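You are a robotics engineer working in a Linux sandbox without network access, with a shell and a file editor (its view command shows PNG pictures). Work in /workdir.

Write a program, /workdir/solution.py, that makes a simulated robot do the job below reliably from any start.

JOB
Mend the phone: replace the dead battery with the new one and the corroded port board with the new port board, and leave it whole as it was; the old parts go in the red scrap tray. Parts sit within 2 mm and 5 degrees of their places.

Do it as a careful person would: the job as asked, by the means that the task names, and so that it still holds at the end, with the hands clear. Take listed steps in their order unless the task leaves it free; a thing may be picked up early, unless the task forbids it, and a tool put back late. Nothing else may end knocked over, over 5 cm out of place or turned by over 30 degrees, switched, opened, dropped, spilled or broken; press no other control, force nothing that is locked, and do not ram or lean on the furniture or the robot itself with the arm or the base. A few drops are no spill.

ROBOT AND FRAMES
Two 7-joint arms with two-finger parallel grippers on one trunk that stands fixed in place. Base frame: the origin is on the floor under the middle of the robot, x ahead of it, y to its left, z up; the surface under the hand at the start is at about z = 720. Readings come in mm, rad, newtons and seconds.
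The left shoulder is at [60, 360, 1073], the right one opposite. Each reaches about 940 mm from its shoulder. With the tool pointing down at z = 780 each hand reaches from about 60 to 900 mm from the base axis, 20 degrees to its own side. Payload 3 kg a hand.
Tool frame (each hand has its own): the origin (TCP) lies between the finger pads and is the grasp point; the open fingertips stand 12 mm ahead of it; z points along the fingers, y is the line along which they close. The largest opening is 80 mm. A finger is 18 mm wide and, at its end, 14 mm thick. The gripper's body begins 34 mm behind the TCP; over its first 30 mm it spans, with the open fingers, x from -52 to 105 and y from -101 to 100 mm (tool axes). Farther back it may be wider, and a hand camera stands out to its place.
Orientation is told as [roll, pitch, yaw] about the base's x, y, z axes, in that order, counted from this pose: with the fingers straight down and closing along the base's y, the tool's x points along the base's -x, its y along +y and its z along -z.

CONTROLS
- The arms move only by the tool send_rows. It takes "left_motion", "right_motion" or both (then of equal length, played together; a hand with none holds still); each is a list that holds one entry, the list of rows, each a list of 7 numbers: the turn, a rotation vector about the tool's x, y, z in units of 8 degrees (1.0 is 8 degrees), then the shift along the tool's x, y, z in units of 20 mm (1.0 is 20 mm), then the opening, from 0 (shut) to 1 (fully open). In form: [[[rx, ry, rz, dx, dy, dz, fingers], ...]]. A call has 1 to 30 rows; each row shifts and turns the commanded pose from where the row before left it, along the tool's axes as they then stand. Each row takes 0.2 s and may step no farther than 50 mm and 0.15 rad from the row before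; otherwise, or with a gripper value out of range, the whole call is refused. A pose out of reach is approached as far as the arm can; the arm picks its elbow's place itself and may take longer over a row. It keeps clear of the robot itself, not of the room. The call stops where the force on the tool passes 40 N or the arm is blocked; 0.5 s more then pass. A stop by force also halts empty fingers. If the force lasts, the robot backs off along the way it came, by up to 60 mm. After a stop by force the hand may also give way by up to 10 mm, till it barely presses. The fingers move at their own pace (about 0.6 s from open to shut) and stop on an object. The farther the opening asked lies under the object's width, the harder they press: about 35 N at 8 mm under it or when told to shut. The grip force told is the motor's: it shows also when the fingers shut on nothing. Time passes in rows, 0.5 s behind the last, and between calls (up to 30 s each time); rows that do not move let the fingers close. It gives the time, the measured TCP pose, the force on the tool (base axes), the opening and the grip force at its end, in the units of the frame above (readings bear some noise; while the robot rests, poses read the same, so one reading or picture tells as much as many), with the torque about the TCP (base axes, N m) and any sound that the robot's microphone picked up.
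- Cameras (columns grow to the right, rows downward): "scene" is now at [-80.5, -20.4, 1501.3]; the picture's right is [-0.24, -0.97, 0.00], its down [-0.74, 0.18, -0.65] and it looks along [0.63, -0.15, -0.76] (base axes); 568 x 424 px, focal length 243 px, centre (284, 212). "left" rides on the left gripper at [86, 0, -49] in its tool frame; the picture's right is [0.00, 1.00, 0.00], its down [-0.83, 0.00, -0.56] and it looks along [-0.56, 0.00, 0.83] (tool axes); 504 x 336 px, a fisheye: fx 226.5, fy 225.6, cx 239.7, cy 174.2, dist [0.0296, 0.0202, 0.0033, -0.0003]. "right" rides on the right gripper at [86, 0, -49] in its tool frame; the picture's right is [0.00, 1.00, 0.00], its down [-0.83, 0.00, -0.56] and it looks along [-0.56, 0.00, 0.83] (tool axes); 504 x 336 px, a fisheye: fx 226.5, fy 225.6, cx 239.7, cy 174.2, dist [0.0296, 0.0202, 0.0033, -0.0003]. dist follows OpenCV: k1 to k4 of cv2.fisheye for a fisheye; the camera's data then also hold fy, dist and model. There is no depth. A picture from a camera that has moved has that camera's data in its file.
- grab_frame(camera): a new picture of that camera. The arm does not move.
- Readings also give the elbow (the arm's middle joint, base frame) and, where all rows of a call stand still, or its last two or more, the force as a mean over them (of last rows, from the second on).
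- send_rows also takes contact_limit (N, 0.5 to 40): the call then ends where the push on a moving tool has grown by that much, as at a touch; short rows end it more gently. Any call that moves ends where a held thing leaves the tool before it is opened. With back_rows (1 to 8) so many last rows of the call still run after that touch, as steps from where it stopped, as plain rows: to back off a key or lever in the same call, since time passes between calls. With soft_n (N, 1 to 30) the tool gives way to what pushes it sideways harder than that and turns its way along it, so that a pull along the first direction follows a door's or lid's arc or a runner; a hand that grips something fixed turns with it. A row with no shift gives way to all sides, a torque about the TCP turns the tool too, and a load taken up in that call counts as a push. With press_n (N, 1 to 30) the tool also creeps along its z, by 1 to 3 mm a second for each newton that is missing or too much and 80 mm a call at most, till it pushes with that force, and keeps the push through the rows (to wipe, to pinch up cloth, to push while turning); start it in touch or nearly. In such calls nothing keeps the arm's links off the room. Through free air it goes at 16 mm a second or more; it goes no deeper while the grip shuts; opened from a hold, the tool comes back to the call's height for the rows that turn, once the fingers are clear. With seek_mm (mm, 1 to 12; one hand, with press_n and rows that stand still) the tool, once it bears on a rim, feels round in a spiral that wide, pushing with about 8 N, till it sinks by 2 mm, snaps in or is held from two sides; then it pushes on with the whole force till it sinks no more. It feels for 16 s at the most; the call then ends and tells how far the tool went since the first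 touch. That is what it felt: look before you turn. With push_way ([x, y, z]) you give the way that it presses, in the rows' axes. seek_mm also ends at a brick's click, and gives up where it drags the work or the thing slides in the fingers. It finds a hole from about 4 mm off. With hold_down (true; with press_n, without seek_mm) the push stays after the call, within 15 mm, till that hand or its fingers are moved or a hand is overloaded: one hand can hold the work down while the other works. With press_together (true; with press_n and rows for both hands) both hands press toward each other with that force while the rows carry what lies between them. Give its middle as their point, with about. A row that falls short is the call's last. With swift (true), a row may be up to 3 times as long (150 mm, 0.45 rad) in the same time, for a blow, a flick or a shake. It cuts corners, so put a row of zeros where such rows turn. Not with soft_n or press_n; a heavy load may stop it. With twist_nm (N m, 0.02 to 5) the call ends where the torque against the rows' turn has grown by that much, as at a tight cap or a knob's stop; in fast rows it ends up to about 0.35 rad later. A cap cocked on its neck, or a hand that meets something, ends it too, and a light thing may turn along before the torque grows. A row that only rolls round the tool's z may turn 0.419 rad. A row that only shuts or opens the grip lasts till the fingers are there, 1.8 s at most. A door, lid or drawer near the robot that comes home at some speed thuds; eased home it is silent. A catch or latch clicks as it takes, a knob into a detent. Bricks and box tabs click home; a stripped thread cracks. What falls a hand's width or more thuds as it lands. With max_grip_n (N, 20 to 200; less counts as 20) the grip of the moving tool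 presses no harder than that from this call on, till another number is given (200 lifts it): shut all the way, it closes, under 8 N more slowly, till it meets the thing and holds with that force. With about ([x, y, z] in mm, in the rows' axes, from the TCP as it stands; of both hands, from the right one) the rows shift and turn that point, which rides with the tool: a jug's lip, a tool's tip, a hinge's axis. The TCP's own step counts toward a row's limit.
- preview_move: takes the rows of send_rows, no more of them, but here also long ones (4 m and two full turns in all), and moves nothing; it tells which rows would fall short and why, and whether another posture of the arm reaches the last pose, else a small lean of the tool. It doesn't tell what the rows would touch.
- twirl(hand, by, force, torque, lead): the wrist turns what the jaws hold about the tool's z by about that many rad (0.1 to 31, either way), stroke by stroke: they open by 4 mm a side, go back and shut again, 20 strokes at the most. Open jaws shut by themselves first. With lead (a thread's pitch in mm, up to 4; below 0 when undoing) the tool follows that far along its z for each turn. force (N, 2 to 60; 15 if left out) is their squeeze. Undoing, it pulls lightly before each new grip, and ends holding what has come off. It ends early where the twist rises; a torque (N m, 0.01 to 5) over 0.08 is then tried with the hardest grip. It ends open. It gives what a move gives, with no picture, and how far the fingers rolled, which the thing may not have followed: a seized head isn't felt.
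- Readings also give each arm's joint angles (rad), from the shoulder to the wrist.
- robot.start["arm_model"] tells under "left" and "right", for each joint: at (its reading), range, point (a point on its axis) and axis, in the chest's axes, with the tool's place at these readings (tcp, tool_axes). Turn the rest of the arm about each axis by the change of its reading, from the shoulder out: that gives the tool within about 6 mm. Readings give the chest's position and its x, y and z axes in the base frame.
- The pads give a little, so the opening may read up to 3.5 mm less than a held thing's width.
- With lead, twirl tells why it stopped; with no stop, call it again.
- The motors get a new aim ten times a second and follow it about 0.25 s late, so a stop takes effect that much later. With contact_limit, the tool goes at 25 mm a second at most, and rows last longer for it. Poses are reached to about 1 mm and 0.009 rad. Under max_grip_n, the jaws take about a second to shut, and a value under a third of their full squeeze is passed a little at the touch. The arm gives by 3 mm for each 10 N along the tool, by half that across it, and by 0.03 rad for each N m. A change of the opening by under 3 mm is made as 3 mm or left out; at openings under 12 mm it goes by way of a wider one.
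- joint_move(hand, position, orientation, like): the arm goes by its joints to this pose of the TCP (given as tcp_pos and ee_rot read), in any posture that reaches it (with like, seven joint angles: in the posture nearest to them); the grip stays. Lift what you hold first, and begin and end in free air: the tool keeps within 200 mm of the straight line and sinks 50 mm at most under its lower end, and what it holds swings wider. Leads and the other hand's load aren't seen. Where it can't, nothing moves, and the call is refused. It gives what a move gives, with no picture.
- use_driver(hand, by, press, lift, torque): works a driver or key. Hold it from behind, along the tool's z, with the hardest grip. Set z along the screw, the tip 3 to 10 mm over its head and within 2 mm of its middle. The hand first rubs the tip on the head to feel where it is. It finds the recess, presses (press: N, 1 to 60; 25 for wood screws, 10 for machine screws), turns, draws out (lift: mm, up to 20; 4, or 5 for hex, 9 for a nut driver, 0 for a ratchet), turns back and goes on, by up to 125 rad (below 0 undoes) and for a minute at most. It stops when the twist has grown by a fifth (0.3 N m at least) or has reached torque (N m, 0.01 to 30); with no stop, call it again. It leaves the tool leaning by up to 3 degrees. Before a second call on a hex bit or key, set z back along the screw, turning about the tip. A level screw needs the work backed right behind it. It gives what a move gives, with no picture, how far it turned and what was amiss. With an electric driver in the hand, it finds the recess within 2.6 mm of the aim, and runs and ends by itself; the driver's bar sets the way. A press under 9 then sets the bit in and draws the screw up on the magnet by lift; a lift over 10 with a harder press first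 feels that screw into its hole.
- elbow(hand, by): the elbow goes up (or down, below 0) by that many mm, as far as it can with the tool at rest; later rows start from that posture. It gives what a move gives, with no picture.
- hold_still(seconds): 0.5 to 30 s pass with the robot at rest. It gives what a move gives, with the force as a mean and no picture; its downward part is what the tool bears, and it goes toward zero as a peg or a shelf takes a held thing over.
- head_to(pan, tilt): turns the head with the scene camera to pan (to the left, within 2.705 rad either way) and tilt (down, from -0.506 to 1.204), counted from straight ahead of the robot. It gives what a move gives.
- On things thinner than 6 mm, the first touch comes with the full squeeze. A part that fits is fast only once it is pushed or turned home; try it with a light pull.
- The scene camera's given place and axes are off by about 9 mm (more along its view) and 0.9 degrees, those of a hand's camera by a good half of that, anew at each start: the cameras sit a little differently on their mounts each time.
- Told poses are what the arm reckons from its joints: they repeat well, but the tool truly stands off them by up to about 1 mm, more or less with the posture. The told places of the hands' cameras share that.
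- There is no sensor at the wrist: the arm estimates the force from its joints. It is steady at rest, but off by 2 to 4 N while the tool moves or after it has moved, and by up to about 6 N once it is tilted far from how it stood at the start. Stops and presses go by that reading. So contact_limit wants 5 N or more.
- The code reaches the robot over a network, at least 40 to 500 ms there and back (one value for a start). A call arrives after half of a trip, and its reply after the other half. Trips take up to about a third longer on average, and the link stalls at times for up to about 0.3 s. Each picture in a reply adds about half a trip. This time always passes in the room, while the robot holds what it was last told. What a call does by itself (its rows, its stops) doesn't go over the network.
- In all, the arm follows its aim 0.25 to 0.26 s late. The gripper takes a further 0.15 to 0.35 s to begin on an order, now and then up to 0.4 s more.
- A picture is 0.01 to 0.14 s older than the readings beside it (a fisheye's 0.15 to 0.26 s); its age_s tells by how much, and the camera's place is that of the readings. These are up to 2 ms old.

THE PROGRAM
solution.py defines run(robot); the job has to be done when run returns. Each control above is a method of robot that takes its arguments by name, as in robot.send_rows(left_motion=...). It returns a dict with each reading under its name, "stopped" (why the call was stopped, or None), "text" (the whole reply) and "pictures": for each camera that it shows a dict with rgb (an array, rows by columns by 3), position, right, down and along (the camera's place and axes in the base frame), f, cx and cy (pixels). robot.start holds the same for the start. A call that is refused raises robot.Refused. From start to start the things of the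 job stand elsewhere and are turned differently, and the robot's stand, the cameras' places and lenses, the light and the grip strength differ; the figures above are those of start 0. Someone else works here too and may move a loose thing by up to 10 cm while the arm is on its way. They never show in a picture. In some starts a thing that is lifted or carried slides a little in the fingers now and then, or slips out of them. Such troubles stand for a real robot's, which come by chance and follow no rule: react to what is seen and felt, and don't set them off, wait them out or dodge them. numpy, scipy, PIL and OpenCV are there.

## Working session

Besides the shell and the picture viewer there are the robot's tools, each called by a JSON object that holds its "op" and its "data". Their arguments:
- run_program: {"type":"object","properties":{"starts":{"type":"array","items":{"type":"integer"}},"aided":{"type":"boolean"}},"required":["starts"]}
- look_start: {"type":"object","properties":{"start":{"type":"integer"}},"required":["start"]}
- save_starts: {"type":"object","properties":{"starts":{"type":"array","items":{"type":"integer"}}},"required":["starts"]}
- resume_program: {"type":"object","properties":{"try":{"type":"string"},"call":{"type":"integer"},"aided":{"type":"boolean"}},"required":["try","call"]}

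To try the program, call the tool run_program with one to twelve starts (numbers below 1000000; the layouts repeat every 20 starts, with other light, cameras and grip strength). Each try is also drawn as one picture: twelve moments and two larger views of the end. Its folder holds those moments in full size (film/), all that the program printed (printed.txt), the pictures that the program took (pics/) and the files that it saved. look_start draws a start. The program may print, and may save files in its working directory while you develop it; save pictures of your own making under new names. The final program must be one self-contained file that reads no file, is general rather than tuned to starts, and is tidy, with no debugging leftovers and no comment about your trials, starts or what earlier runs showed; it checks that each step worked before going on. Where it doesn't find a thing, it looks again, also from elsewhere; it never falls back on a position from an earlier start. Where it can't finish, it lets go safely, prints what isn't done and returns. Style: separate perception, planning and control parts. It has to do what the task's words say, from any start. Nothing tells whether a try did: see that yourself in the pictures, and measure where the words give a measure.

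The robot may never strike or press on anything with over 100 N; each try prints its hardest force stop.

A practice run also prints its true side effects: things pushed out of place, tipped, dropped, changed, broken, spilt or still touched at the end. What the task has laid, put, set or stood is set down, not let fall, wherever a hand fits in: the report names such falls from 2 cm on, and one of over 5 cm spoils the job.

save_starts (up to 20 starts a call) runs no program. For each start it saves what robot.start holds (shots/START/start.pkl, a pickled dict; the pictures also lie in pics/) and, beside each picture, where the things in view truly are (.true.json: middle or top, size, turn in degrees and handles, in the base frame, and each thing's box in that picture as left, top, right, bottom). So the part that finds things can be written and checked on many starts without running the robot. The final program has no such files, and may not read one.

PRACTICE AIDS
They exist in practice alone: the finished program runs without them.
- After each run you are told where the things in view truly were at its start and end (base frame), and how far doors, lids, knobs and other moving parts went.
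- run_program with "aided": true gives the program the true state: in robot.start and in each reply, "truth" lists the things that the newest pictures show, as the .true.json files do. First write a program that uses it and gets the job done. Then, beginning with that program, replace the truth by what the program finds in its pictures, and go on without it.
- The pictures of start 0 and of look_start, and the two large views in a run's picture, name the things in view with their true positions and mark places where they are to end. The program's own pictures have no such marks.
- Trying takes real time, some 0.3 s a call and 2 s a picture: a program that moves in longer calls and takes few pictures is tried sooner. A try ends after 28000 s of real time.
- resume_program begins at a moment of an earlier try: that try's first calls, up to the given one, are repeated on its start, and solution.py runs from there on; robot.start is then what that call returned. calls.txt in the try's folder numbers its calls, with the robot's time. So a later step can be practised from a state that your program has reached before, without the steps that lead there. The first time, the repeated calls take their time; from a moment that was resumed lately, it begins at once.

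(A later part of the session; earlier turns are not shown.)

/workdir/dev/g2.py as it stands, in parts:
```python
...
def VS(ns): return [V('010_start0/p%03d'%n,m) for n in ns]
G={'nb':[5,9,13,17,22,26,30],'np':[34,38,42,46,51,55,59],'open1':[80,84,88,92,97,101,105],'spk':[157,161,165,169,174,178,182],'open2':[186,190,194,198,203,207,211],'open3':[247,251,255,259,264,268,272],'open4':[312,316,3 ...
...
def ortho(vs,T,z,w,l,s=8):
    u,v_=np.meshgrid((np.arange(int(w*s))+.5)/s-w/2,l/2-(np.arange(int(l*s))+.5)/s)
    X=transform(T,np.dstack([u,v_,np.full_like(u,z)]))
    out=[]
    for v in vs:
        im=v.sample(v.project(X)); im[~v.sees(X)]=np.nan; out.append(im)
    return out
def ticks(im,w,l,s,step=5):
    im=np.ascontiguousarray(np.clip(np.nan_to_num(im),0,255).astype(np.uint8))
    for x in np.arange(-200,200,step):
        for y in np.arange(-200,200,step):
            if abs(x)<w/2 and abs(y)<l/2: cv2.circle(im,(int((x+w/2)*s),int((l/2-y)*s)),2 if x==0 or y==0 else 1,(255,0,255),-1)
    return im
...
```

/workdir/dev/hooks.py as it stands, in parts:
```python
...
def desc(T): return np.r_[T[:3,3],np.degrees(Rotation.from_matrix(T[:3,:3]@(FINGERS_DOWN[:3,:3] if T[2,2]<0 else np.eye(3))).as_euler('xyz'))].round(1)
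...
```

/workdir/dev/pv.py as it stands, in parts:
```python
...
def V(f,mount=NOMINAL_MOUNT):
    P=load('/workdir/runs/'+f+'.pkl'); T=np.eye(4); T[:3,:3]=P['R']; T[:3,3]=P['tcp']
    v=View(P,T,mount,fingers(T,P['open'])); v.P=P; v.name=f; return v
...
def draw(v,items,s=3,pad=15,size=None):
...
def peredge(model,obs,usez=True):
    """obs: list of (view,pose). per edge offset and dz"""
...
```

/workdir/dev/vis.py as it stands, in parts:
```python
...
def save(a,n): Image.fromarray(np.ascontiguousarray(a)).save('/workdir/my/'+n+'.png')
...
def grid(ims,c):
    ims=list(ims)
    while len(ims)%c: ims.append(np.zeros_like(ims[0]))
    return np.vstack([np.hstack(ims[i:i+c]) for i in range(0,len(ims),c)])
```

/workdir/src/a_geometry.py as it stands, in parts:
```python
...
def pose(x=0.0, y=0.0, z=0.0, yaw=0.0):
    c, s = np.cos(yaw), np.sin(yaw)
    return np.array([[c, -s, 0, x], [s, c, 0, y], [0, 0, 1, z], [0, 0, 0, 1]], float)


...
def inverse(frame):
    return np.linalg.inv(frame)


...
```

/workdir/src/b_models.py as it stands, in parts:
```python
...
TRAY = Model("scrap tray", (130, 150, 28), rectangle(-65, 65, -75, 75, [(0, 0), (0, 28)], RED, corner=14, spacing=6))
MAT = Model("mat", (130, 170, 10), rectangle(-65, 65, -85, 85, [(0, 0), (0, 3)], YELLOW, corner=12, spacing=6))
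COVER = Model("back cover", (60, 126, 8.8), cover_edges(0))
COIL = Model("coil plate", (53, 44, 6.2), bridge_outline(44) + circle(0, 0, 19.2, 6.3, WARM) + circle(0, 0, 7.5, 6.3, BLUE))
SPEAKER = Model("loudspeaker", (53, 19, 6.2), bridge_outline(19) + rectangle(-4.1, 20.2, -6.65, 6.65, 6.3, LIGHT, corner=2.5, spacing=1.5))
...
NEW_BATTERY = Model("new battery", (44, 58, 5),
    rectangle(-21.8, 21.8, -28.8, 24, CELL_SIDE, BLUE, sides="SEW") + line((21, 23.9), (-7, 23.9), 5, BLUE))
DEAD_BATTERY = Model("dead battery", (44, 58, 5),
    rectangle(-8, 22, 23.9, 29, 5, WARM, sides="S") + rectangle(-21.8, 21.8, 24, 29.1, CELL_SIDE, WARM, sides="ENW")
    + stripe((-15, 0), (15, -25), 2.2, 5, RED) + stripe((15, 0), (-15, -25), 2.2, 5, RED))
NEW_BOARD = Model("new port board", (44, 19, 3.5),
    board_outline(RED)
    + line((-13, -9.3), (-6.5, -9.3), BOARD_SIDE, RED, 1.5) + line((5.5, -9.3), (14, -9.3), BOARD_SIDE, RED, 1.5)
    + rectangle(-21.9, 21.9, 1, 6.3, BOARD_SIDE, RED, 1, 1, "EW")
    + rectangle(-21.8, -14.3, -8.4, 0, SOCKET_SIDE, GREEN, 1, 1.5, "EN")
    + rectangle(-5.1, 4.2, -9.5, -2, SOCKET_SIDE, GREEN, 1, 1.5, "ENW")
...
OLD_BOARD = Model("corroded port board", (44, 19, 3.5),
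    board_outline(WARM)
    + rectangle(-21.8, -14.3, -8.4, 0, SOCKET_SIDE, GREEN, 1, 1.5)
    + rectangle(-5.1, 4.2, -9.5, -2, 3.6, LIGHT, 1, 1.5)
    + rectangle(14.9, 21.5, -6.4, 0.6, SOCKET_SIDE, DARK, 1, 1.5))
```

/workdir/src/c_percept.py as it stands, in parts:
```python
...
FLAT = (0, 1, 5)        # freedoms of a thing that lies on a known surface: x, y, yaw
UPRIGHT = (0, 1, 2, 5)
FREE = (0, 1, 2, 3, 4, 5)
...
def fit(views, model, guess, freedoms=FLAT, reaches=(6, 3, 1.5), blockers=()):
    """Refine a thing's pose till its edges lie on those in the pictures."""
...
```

View /workdir/my/a.png

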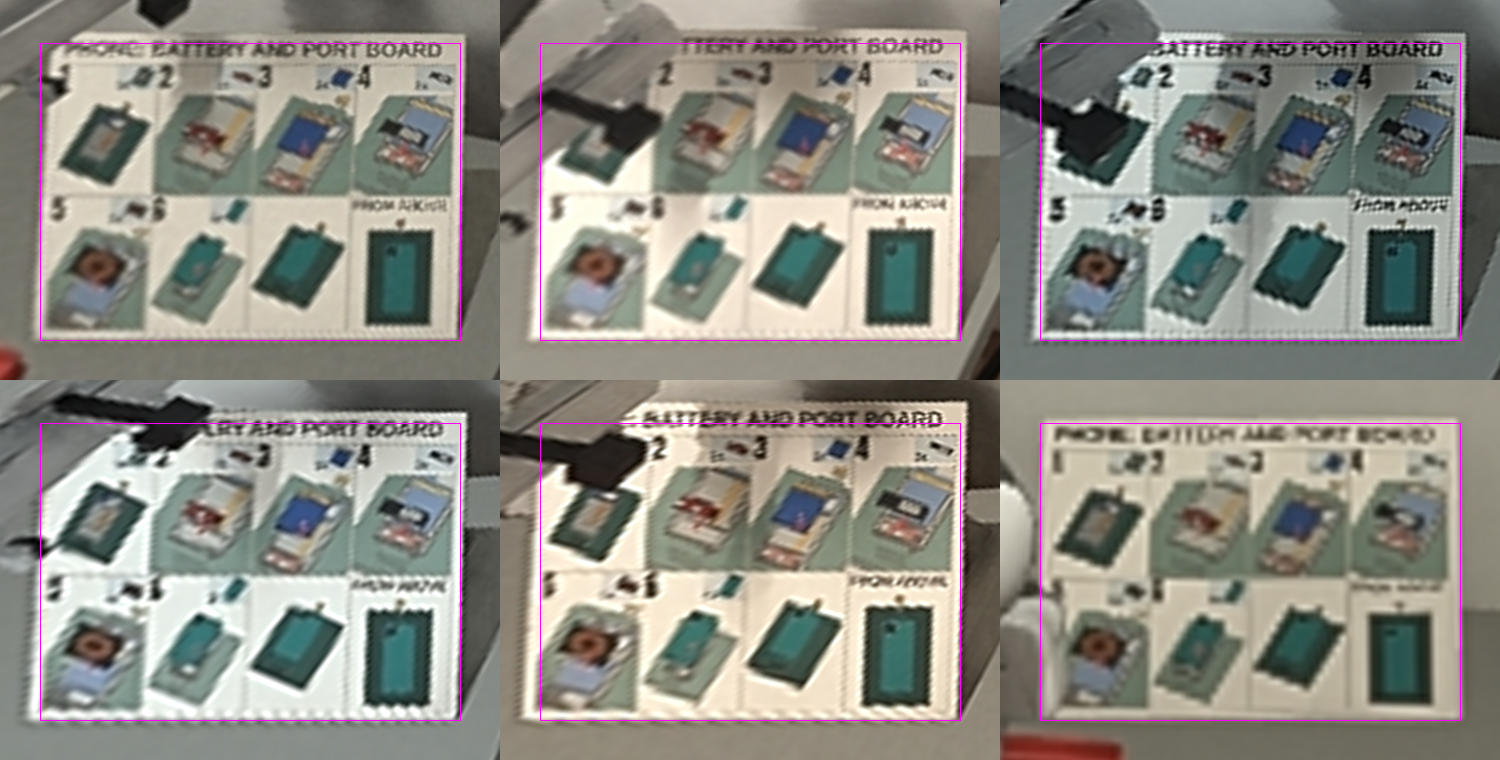

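View /workdir/my/b.png

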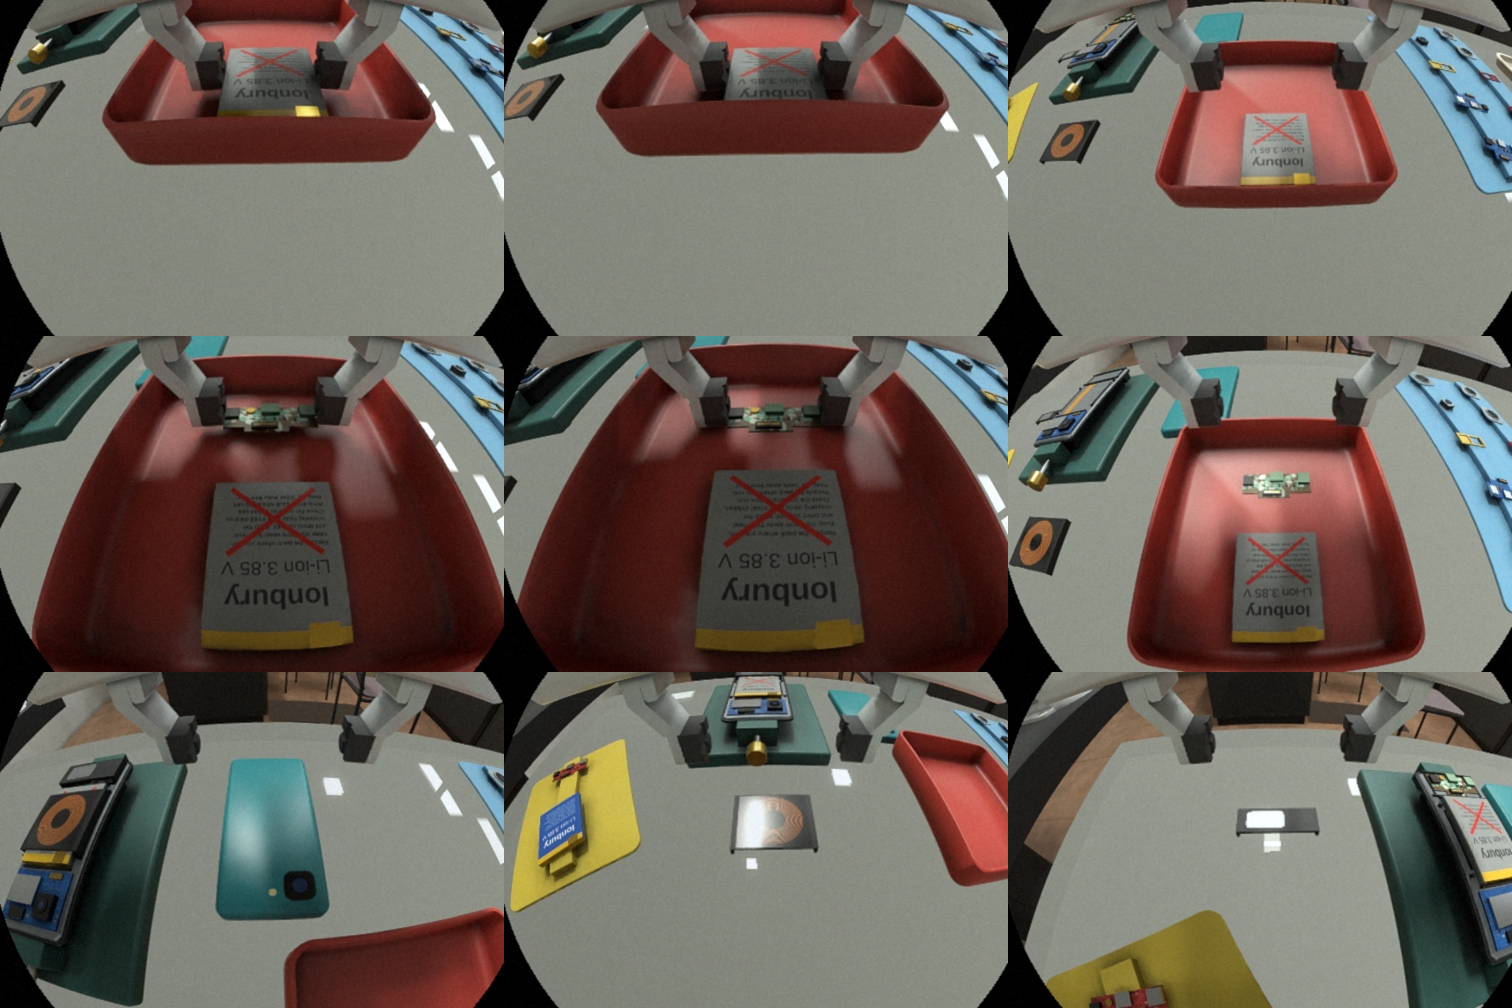

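```bash
cd /workdir/dev && cat > g7.py <<'E'
from g2 import *
ACROSS = np.array([[0.0, 1, 0, 0], [1, 0, 0, 0], [0, 0, -1, 0], [0, 0, 0, 1]])
PH=pose(609.2,-17.5,720.1,np.radians(180.1))
NB=fit(VS(G['nb']),NEW_BATTERY,pose(451.4,-166.7,730,np.radians(-145)),UPRIGHT).pose; NP=fit(VS(G['np']),NEW_BOARD,pose(410.4,-91.7,730,np.radians(-160)),UPRIGHT).pose
SP=fit(VS(G['spk']),SPEAKER,pose(485,25,720,np.pi),UPRIGHT).pose
for k,mm,T in (('nb',NEW_BATTERY,NB),('np',NEW_BOARD,NP),('spk',SPEAKER,SP)):
    print(k,desc(T))
    for v in VS(G[k]): s=fit([v],mm,T,UPRIGHT); f=fit([v],mm,T,FREE); print('   ',desc(inverse(T)@s.pose),round(s.score,2),desc(inverse(T)@f.pose))
    f=fit(VS(G[k])[:2],mm,T,FREE); print('  two',desc(inverse(T)@f.pose))
ims=[]
for mm,T,ns in ((COVER,PH@pose(z=35),(66,68,72)),(COIL,PH@pose(0,-6,35.5),(119,121,125)),(SPEAKER,PH@pose(0,-49,35.5),(140,142,149)),(DEAD_BATTERY,PH@pose(0,-6,35.5),(217,219,224)),(OLD_BOARD,PH@pose(0,-49,35.5),(234,236,239)),(NEW_BOARD,NP,(278,280,284)),(NEW_BATTERY,NB,(295,297,304)),(SPEAKER,SP,(343,345,353)),(COIL,pose(620,-160.3,720,np.pi),(376,378,382)),(COVER,pose(735,10.3,720,np.pi),(413,415,419))):
    vs=VS(ns); held=inverse(vs[0].tool)@T; print(mm.name,desc(ACROSS@held))
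    for v in vs:
        s=fit([v],mm,v.tool@held,FREE); u=fit([v],mm,v.tool@held,FLAT); print('    ',desc(inverse(v.tool@held)@s.pose),round(s.score,2),desc(inverse(v.tool@held)@u.pose))
    ims.append(draw(v,[(mm,s.pose)],3,size=(500,330)))
save(grid(ims,4),'a')
vs=VS((224,226,229,239,241,244,130,77)); s=fit(vs,TRAY,pose(804,-143,720,0),reaches=(10,6,3)); print(desc(s.pose),s.score); peredge(TRAY,[(v,s.pose) for v in vs])
ims=[ticks(np.nanmedian(ortho(vs,s.pose,z,160,180,3),axis=0),160,180,3,10) for z in (28,)]
vs=VS(G['nb']+G['np']); s=fit(vs,MAT,pose(435,-136,720,np.radians(-151))); print(desc(s.pose),s.score); peredge(MAT,[(v,s.pose) for v in vs])
ims+=[ticks(np.nanmedian(ortho(vs,s.pose,z,160,180,3),axis=0),160,180,3,10) for z in (10,)]
vs=[V('009_start0/cl%d'%i,m) for i in range(12)]
ims+=[ticks(np.nanmedian(ortho(vs,PH@pose(y=80),z,80,90,6),axis=0),80,90,6,10) for z in (26,)]
save(grid(ims,3),'b')
E
python3 g7.py 2>&1 | grep -v Warn
```

```text
nb [ 450.76 -166.15  729.99    0.      0.   -145.16]
    [ 0.05  0.12  0.16  0.    0.   -0.05] 1.0 [ 0.06  0.29  0.33  0.48  0.51 -0.08]
    [ 0.13  0.36  0.2   0.    0.   -0.07] 1.0 [ 0.14  0.55  0.67  1.19  0.33 -0.05]
    [ 0.32  0.02 -0.49  0.    0.    0.1 ] 1.0 [ 0.05  0.1  -0.11 -0.33  0.91 -0.18]
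    [ 0.18 -0.24 -0.34  0.    0.    0.22] 1.0 [ 0.09 -0.25  0.04  0.39  1.49  0.28]
    [-0.76 -0.35 -0.44  0.    0.   -0.08] 1.0 [-0.65 -0.29 -0.32 -0.24 -0.52  0.05]
    [-0.46  0.43 -0.92  0.    0.    0.1 ] 1.0 [-0.47  0.42 -0.91  0.19 -0.32  0.02]
    [-0.94 -0.18 -1.42  0.    0.    0.14] 0.83 [-0.57 -0.05 -0.31 -0.2  -2.69  0.19]
  two [ 0.1   0.45  0.45  0.68  0.53 -0.08]
np [ 409.7   -91.5   729.88    0.      0.   -159.7 ]
    [-0.06 -0.52 -0.74  0.    0.    0.81] 0.78 [-0.05 -0.4  -0.65  3.07 -0.2   0.07]
    [-0.02  0.05 -0.21  0.    0.    0.12] 0.91 [ 0.04  0.22  0.23  2.36  5.01 -1.78]
    [ 0.4  -0.07 -0.15  0.    0.   -0.17] 0.93 [ 0.02 -0.06  0.32 -0.95  0.72 -0.2 ]
    [ 0.37  0.16 -0.97  0.    0.   -0.2 ] 0.94 [ 0.08 -0.02 -0.32 -1.22  1.    0.03]
    [-1.02 -0.46 -1.42  0.    0.    0.06] 0.91 [-2.33 -1.14 -2.92 -1.96  1.42 -0.59]
    [-0.66  0.76 -1.2   0.    0.    0.01] 0.99 [-0.72  0.78 -1.31 -2.34  1.15  0.47]
    [-0.13 -0.11 -0.17  0.    0.   -0.06] 1.0 [-0.13 -0.12 -0.19 -0.58  0.04 -0.05]
  two [-0.02  0.04 -0.25  2.81  0.29 -0.09]
spk [485.25  25.17 720.32   0.     0.   180.  ]
    [-0.2   0.65  0.67  0.    0.   -0.15] 0.94 [-0.19  0.36  0.44 -2.37 -0.26 -0.04]
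    [ 0.2   0.34  0.22  0.    0.   -0.22] 1.0 [ 0.22  0.13  0.04 -1.45 -0.71  0.05]
    [ 0.4   0.07 -0.84  0.    0.   -0.  ] 1.0 [ 0.52  0.08 -1.    0.15 -0.28  0.02]
    [ 0.25 -0.12 -0.06  0.    0.    0.07] 1.0 [ 0.29 -0.04 -0.2   0.59 -0.24  0.03]
    [ 0.35  0.17  0.79  0.    0.   -0.06] 0.99 [-0.03 -0.14  0.36 -1.37  0.12 -0.1 ]
    [-0.12 -0.2   0.23  0.    0.    0.13] 1.0 [-0.14 -0.06  0.15  1.3  -0.28 -0.06]
    [0.16 0.03 0.07 0.   0.   0.1 ] 1.0 [0.13 0.04 0.01 0.   0.16 0.12]
  two [ 0.03  0.13  0.22 -2.23 -0.07 -0.24]
back cover [ -0.3    0.5  -14.2    0.     0.     0.09]
     [ 0.32  0.12  0.33 -0.02 -0.16  0.09] 0.91 [ 0.31 -0.13  0.    0.    0.    0.12]
     [0.34 0.27 0.48 0.06 0.09 0.13] 0.85 [ 0.3  -0.04  0.    0.    0.    0.2 ]
     [ 0.33 -0.05  0.13  0.07 -0.16  0.11] 1.0 [ 0.35 -0.15  0.    0.    0.    0.13]
coil plate [  0.37  -0.15 -13.7   -0.23  -0.23   0.2 ]
     [-0.15  0.31  0.55  0.21  0.14 -0.43] 0.94 [-0.23 -0.46  0.    0.    0.   -0.16]
     [-0.17  0.26  0.48  0.13  0.03 -0.08] 0.86 [-0.2  -0.43  0.    0.    0.   -0.19]
     [-0.19  0.12  0.44  0.23  0.05 -0.17] 1.0 [-0.23 -0.51  0.    0.    0.   -0.14]
loudspeaker [  0.24   0.05 -13.7   -0.23  -0.23   0.2 ]
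     [-0.14  0.03  0.16 -0.34  0.42 -0.28] 0.74 [-0.1  -0.22  0.    0.    0.    0.48]
     [-0.15  0.57  0.29 -2.9   0.88 -1.22] 0.84 [-0.08 -0.12  0.    0.    0.    0.04]
     [-0.17  0.53  0.27 -2.68  0.95 -1.3 ] 0.84 [-0.11 -0.09  0.    0.    0.    0.16]
dead battery [  0.34  -0.05 -13.5   -0.23  -0.11   0.32]
     [-0.2  -0.57 -0.   -0.2   0.3  -0.11] 0.93 [-0.17 -0.57  0.    0.    0.    0.04]
     [-0.23 -1.27 -0.41 -0.17  0.44 -0.26] 0.95 [-0.19 -0.74  0.    0.    0.   -0.07]
     [-0.32  2.26  1.86  0.93 -1.43  1.41] 0.77 [-0.18 -0.43  0.    0.    0.   -0.01]
corroded port board [  0.59   0.26 -13.6   -0.17  -0.    -0.08]
     [ 0.29 -1.53 -0.68  6.09  4.81 -5.29] 0.72 [-0.11 -1.55  0.    0.    0.    0.41]
     [ 0.22 -1.48 -0.59  3.9   4.47 -6.53] 0.65 [-0.46 -0.65  0.    0.    0.    1.06]
     [ 0.07 -1.03 -0.48 -1.92  3.96 -5.47] 0.67 [-0.48 -0.41 -0.    0.    0.    0.35]
new port board [  1.23  -0.52 -12.52   0.11  -0.17   0.18]
     [-0.75  1.15  1.9   3.82  5.93 -2.38] 0.85 [-1.17 -1.76  0.    0.    0.    5.81]
     [-0.75  1.56  2.18  3.73  5.64 -2.71] 0.78 [-0.98 -1.66  0.    0.    0.    5.29]
     [-0.97  1.99  2.43  4.69  4.8  -1.39] 0.78 [-1.13 -1.7   0.    0.    0.    5.49]
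new battery [  0.04  -1.23 -12.81  -0.11   0.11   0.05]
     [ 0.1   0.45  0.27  0.34  0.64 -0.22] 1.0 [ 0.03  0.07  0.    0.    0.   -0.09]
     [ 0.03 -0.16 -0.14  0.06  0.58 -0.13] 1.0 [ 0.02  0.05  0.    0.    0.   -0.05]
     [ 0.04  0.1   0.07 -0.07  0.38 -0.25] 1.0 [ 0.03  0.05  0.    0.    0.   -0.16]
loudspeaker [  0.45  -0.15 -13.18   0.11   0.    -0.19]
     [-0.36  0.35 -0.03 -2.81  0.55 -0.9 ] 0.85 [-0.34  0.31  0.    0.    0.   -0.69]
     [-0.34  0.3  -0.06 -2.86  0.5  -0.78] 0.85 [-0.31  0.32  0.    0.    0.   -0.71]
     [-0.37  0.09 -0.07 -0.93  0.79 -1.51] 0.76 [-0.33  0.16  0.   -0.    0.    0.11]
coil plate [  0.2    0.73 -13.1    0.11   0.    -0.18]
     [-0.05 -0.18  0.25  0.1  -0.09  0.04] 1.0 [-0.07 -0.54  0.    0.    0.   -0.06]
     [-0.05 -0.1   0.21  0.4   0.13  0.01] 0.99 [-0.05 -0.48  0.    0.    0.    0.12]
     [-0.03 -0.11  0.25 -0.1  -0.08 -0.03] 0.8 [-0.04 -0.44 -0.    0.    0.   -0.13]
back cover [  0.27  -0.4  -13.6   -0.     0.11  -0.3 ]
     [-0.26  0.14  0.74  0.21 -0.2   0.28] 0.95 [-0.23 -0.45  0.    0.    0.    0.43]
     [-0.21  0.17  0.9   0.07 -0.31  0.31] 0.97 [-0.06 -0.33  0.    0.    0.    0.73]
     [-0.23  0.29  0.91  0.11  0.32  0.38] 0.85 [-0.2  -0.51  0.    0.    0.    0.52]
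[ 804.24 -139.02  720.      0.      0.     -0.05] 0.5866666666666667
[  0. -75.  28.] [ 0. -1.] off,dz [2.2  3.66] n 63 res 0.83 -> 0.18
[65.  0. 28.] [1. 0.] off,dz [-0.51  0.12] n 60 res 0.51 -> 0.16
[ 0. 75. 28.] [0. 1.] off,dz [-4.51  0.83] n 57 res 1.30 -> 0.11
[-65.   0.  28.] [-1.  0.] off,dz [-0.76  0.45] n 72 res 0.38 -> 0.25
[ 434.03 -135.42  720.      0.      0.   -151.09] 0.9406698564593301
[ -0. -85.   3.] [ 0. -1.] off,dz [-0.29  0.16] n 231 res 0.25 -> 0.38
[65.  0.  3.] [1. 0.] off,dz [-0.17  0.11] n 292 res 0.28 -> 0.22
[ 0. 85.  3.] [0. 1.] off,dz [-0.31  0.24] n 216 res 0.37 -> 0.28
[-65.   0.   3.] [-1.  0.] off,dz [-0.03 -0.24] n 305 res 0.27 -> 0.18
```

View /workdir/my/a.png

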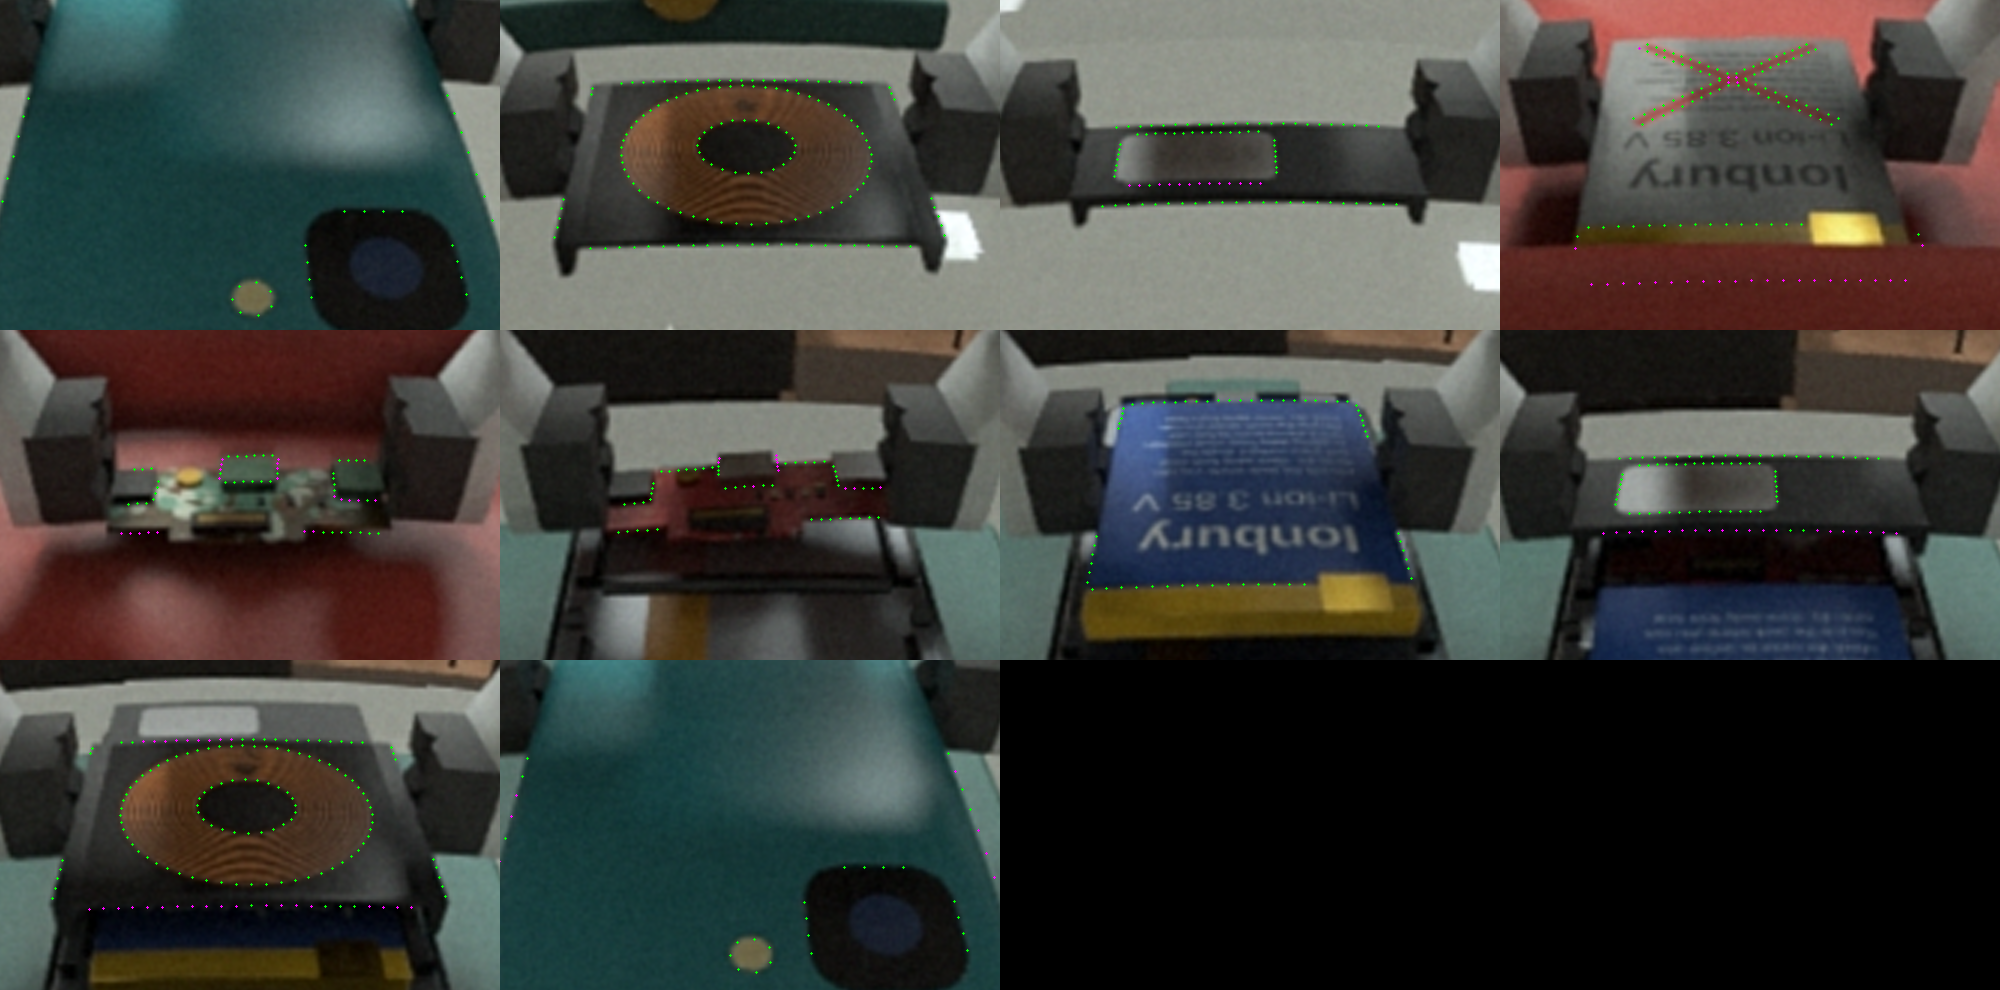

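View /workdir/my/b.png

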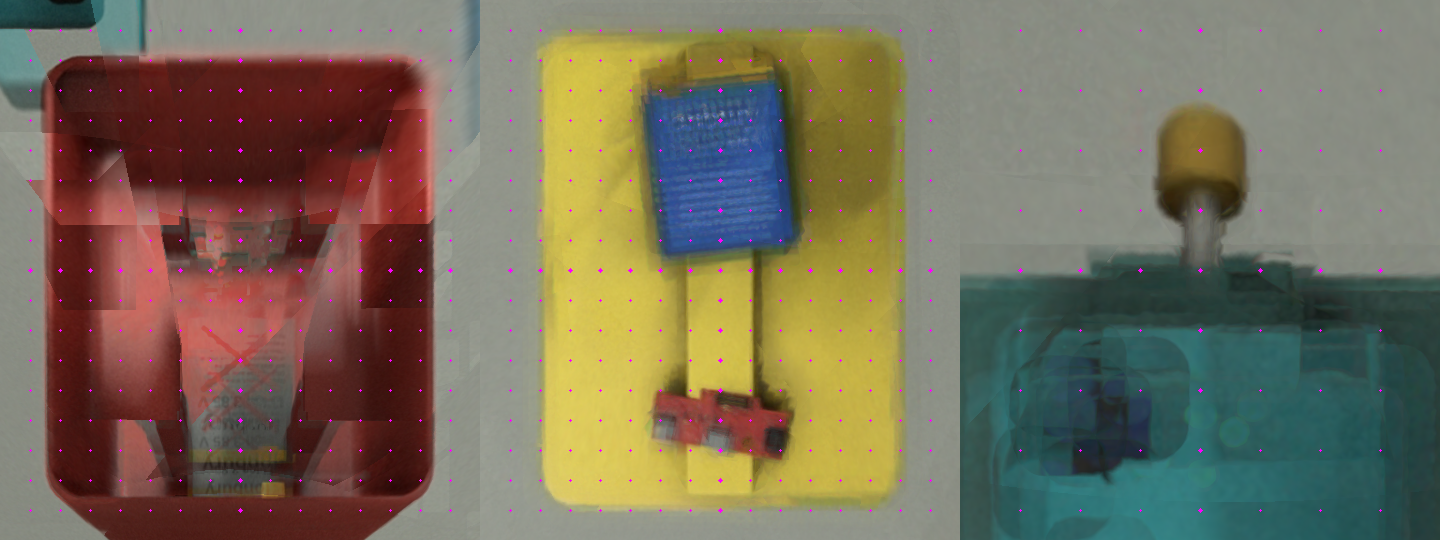

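```bash
cd /workdir/dev && cat > g8.py <<'E'
from g2 import *
ims=[]
for v in VS((234,236,239,278,280,284,286,289,295)):
    im=np.clip(255*(v.rgb/255)**.7,0,255).astype(np.uint8)[::-1,::-1]
    ims.append(big(im[40:140,180:345] if '289' not in v.name else im[70:170,180:345],4))
save(grid(ims,3),'a')
E
python3 g8.py; sed -n 230,240p ../runs/010_start0/log.txt;  sed -n 273,309p ../runs/010_start0/log.txt
```

```text
230 t327 r n12 [609.8  31.7 799.8] [-0.1  0.2 90.2] o47.5 g0 F[ 1.1  0.5 -0.4]   
231 t329 r n4 [609.3  31.9 776.5] [ 0.   0.2 90.2] o47.5 g0 F[0.1 1.8 1.1]   
232 t333 r n21 [610.2  31.6 769.1] [ 0.   0.1 90.2] o47.4 g0 F[0.6 0.7 1.2] CL  in row 17 (right hand): changed by as much as was asked; the c
233 t335 r n4 [609.7  31.8 769.2] [ 0.   0.2 90.2] o43.0 g20 F[0.7 0.6 0.7]   
234 pic right take
235 t337 r n4 [609.7  31.7 781. ] [ 0.   0.1 90.2] o43.0 g19 F[ 0.2  1.5 -0.8]   
236 pic right take
237 t341 r n16 [ 805.7 -109.3  781.3] [-0.2  0.2 90.2] o43.0 g20 F[-1.   1.  -0.7]   
238 t343 r n6 [ 805.4 -109.9  744.5] [-0.1  0.2 90.2] o43.0 g20 F[-0.5  0.6 -0.7]   
239 pic right put
240 t347 r n19 [ 805.9 -109.9  737.3] [-0.1  0.2 90.2] o43.0 g20 F[-0.8  1.   0.7] CL  in row 18 (right hand): changed by as much as was asked; the c
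273 t390 r n1 [653.8 -45.3 816.8] [ -0.2   0.  -10. ] o80.0 g0 F[-0.8  0.6 -0.4]   
274 t395 r n24 [410.6 -91.  799.7] [ -0.2  -0.1 110.2] o54.0 g0 F[-0.2  2.6  0.5]   
275 t397 r n8 [410.7 -92.1 750.9] [ -0.1  -0.1 110.1] o54.0 g0 F[1.  2.3 0.7]   
276 t400 r n9 [411.  -91.6 742.3] [ -0.2  -0.1 110.2] o54.0 g0 F[1.2 1.9 1. ] CL  
277 t402 r n4 [411.  -91.6 742.4] [ -0.2  -0.1 110.1] o43.0 g20 F[1.3 1.9 1. ]   
278 pic right take
279 t405 r n12 [410.5 -91.9 780.3] [ -0.2  -0.1 110.1] o43.0 g20 F[ 0.3  1.3 -0.8]   
280 pic right take
281 t409 r n15 [609.6  30.9 780.3] [-0.1 -0.1 90.3] o43.0 g20 F[-1.2  1.   1. ]   
282 t410 r n1 [610.6  31.2 775.2] [-0.1 -0.1 90.3] o43.0 g20 F[-0.4  1.1  0.8]   
283 t410 r n1 [609.7  31.2 775. ] [-0.1 -0.1 90.3] o43.0 g20 F[-0.3  1.2  0.6]   
284 pic right put
285 t414 r n19 [609.5  31.4 769.2] [-0.1 -0.1 90.3] o43.0 g20 F[-1.   1.2  1.7] CL  in row 14 (right hand): changed by as much as was asked; the c
286 pic right put
287 t416 r n3 [609.5  31.4 769.1] [-0.1 -0.1 90.3] o52.0 g0 F[-0.8  1.2  0.7]   
288 t417 r n3 [609.5  31.6 790. ] [-0.1 -0.1 90.3] o52.0 g0 F[ 0.2  1.  -1.1]   
289 pic right put
290 t420 r n10 [ 451.9 -167.4  799.5] [  0.    0.1 124.8] o55.0 g0 F[ 0.2  1.1 -0.4]   
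291 t422 r n8 [ 451.2 -166.4  750.5] [  0.1   0.1 124.8] o55.0 g0 F[-0.2 -0.1  3. ]   
292 t423 r n1 [ 451.3 -166.6  750.7] [  0.1   0.1 124.8] o55.0 g0 F[-0.2 -0.2  3. ]   
293 t426 r n9 [ 451.5 -167.   742.8] [  0.1   0.1 124.8] o55.0 g0 F[-0.2  0.6  2.1] CL  
294 t428 r n4 [ 451.5 -167.1  742.8] [  0.1   0.1 124.8] o43.1 g17 F[-0.3  0.7  2. ]   
295 pic right take
296 t431 r n12 [ 451.9 -166.9  780.7] [  0.1   0.1 124.8] o43.1 g18 F[ 0.   1.3 -1.5]   
297 pic right take
298 t435 r n14 [609.8 -11.5 781.1] [ 0.2  0.  89.8] o43.1 g17 F[ 1.   1.4 -0.5]   
299 t436 r n1 [609.7 -12.3 775.1] [ 0.2  0.  89.8] o43.1 g17 F[1.1 1.1 0.3]   
300 t436 r n1 [609.6 -12.3 775.1] [ 0.1  0.  89.8] o43.1 g17 F[1.2 1.2 0.4]   
301 t437 r n1 [608.7 -12.  776. ] [ 0.1  0.  89.8] o43.1 g17 F[1.  0.9 0.2]   
302 t438 r n1 [608.4 -11.9 774.8] [ 0.2  0.  89.8] o43.1 g18 F[0.8 0.7 0.6]   
303 t439 r n1 [609.4 -11.5 775.2] [ 0.2  0.  89.8] o43.1 g17 F[0.6 0.9 0.4]   
304 pic right put
305 t443 r n20 [609.5 -12.2 769.3] [ 0.1  0.  89.9] o43.1 g21 F[0.3 0.5 1.1] CL  in row 16 (right hand): changed by as much as was asked; the c
306 pic right put
307 t445 r n3 [609.6 -12.2 769.2] [ 0.1  0.  89.9] o52.0 g0 F[0.5 0.9 1. ]   
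308 t446 r n3 [609.7 -11.5 789.8] [ 0.   0.  89.9] o52.0 g0 F[ 0.2  0.7 -1.6]   
309 pic right put
```

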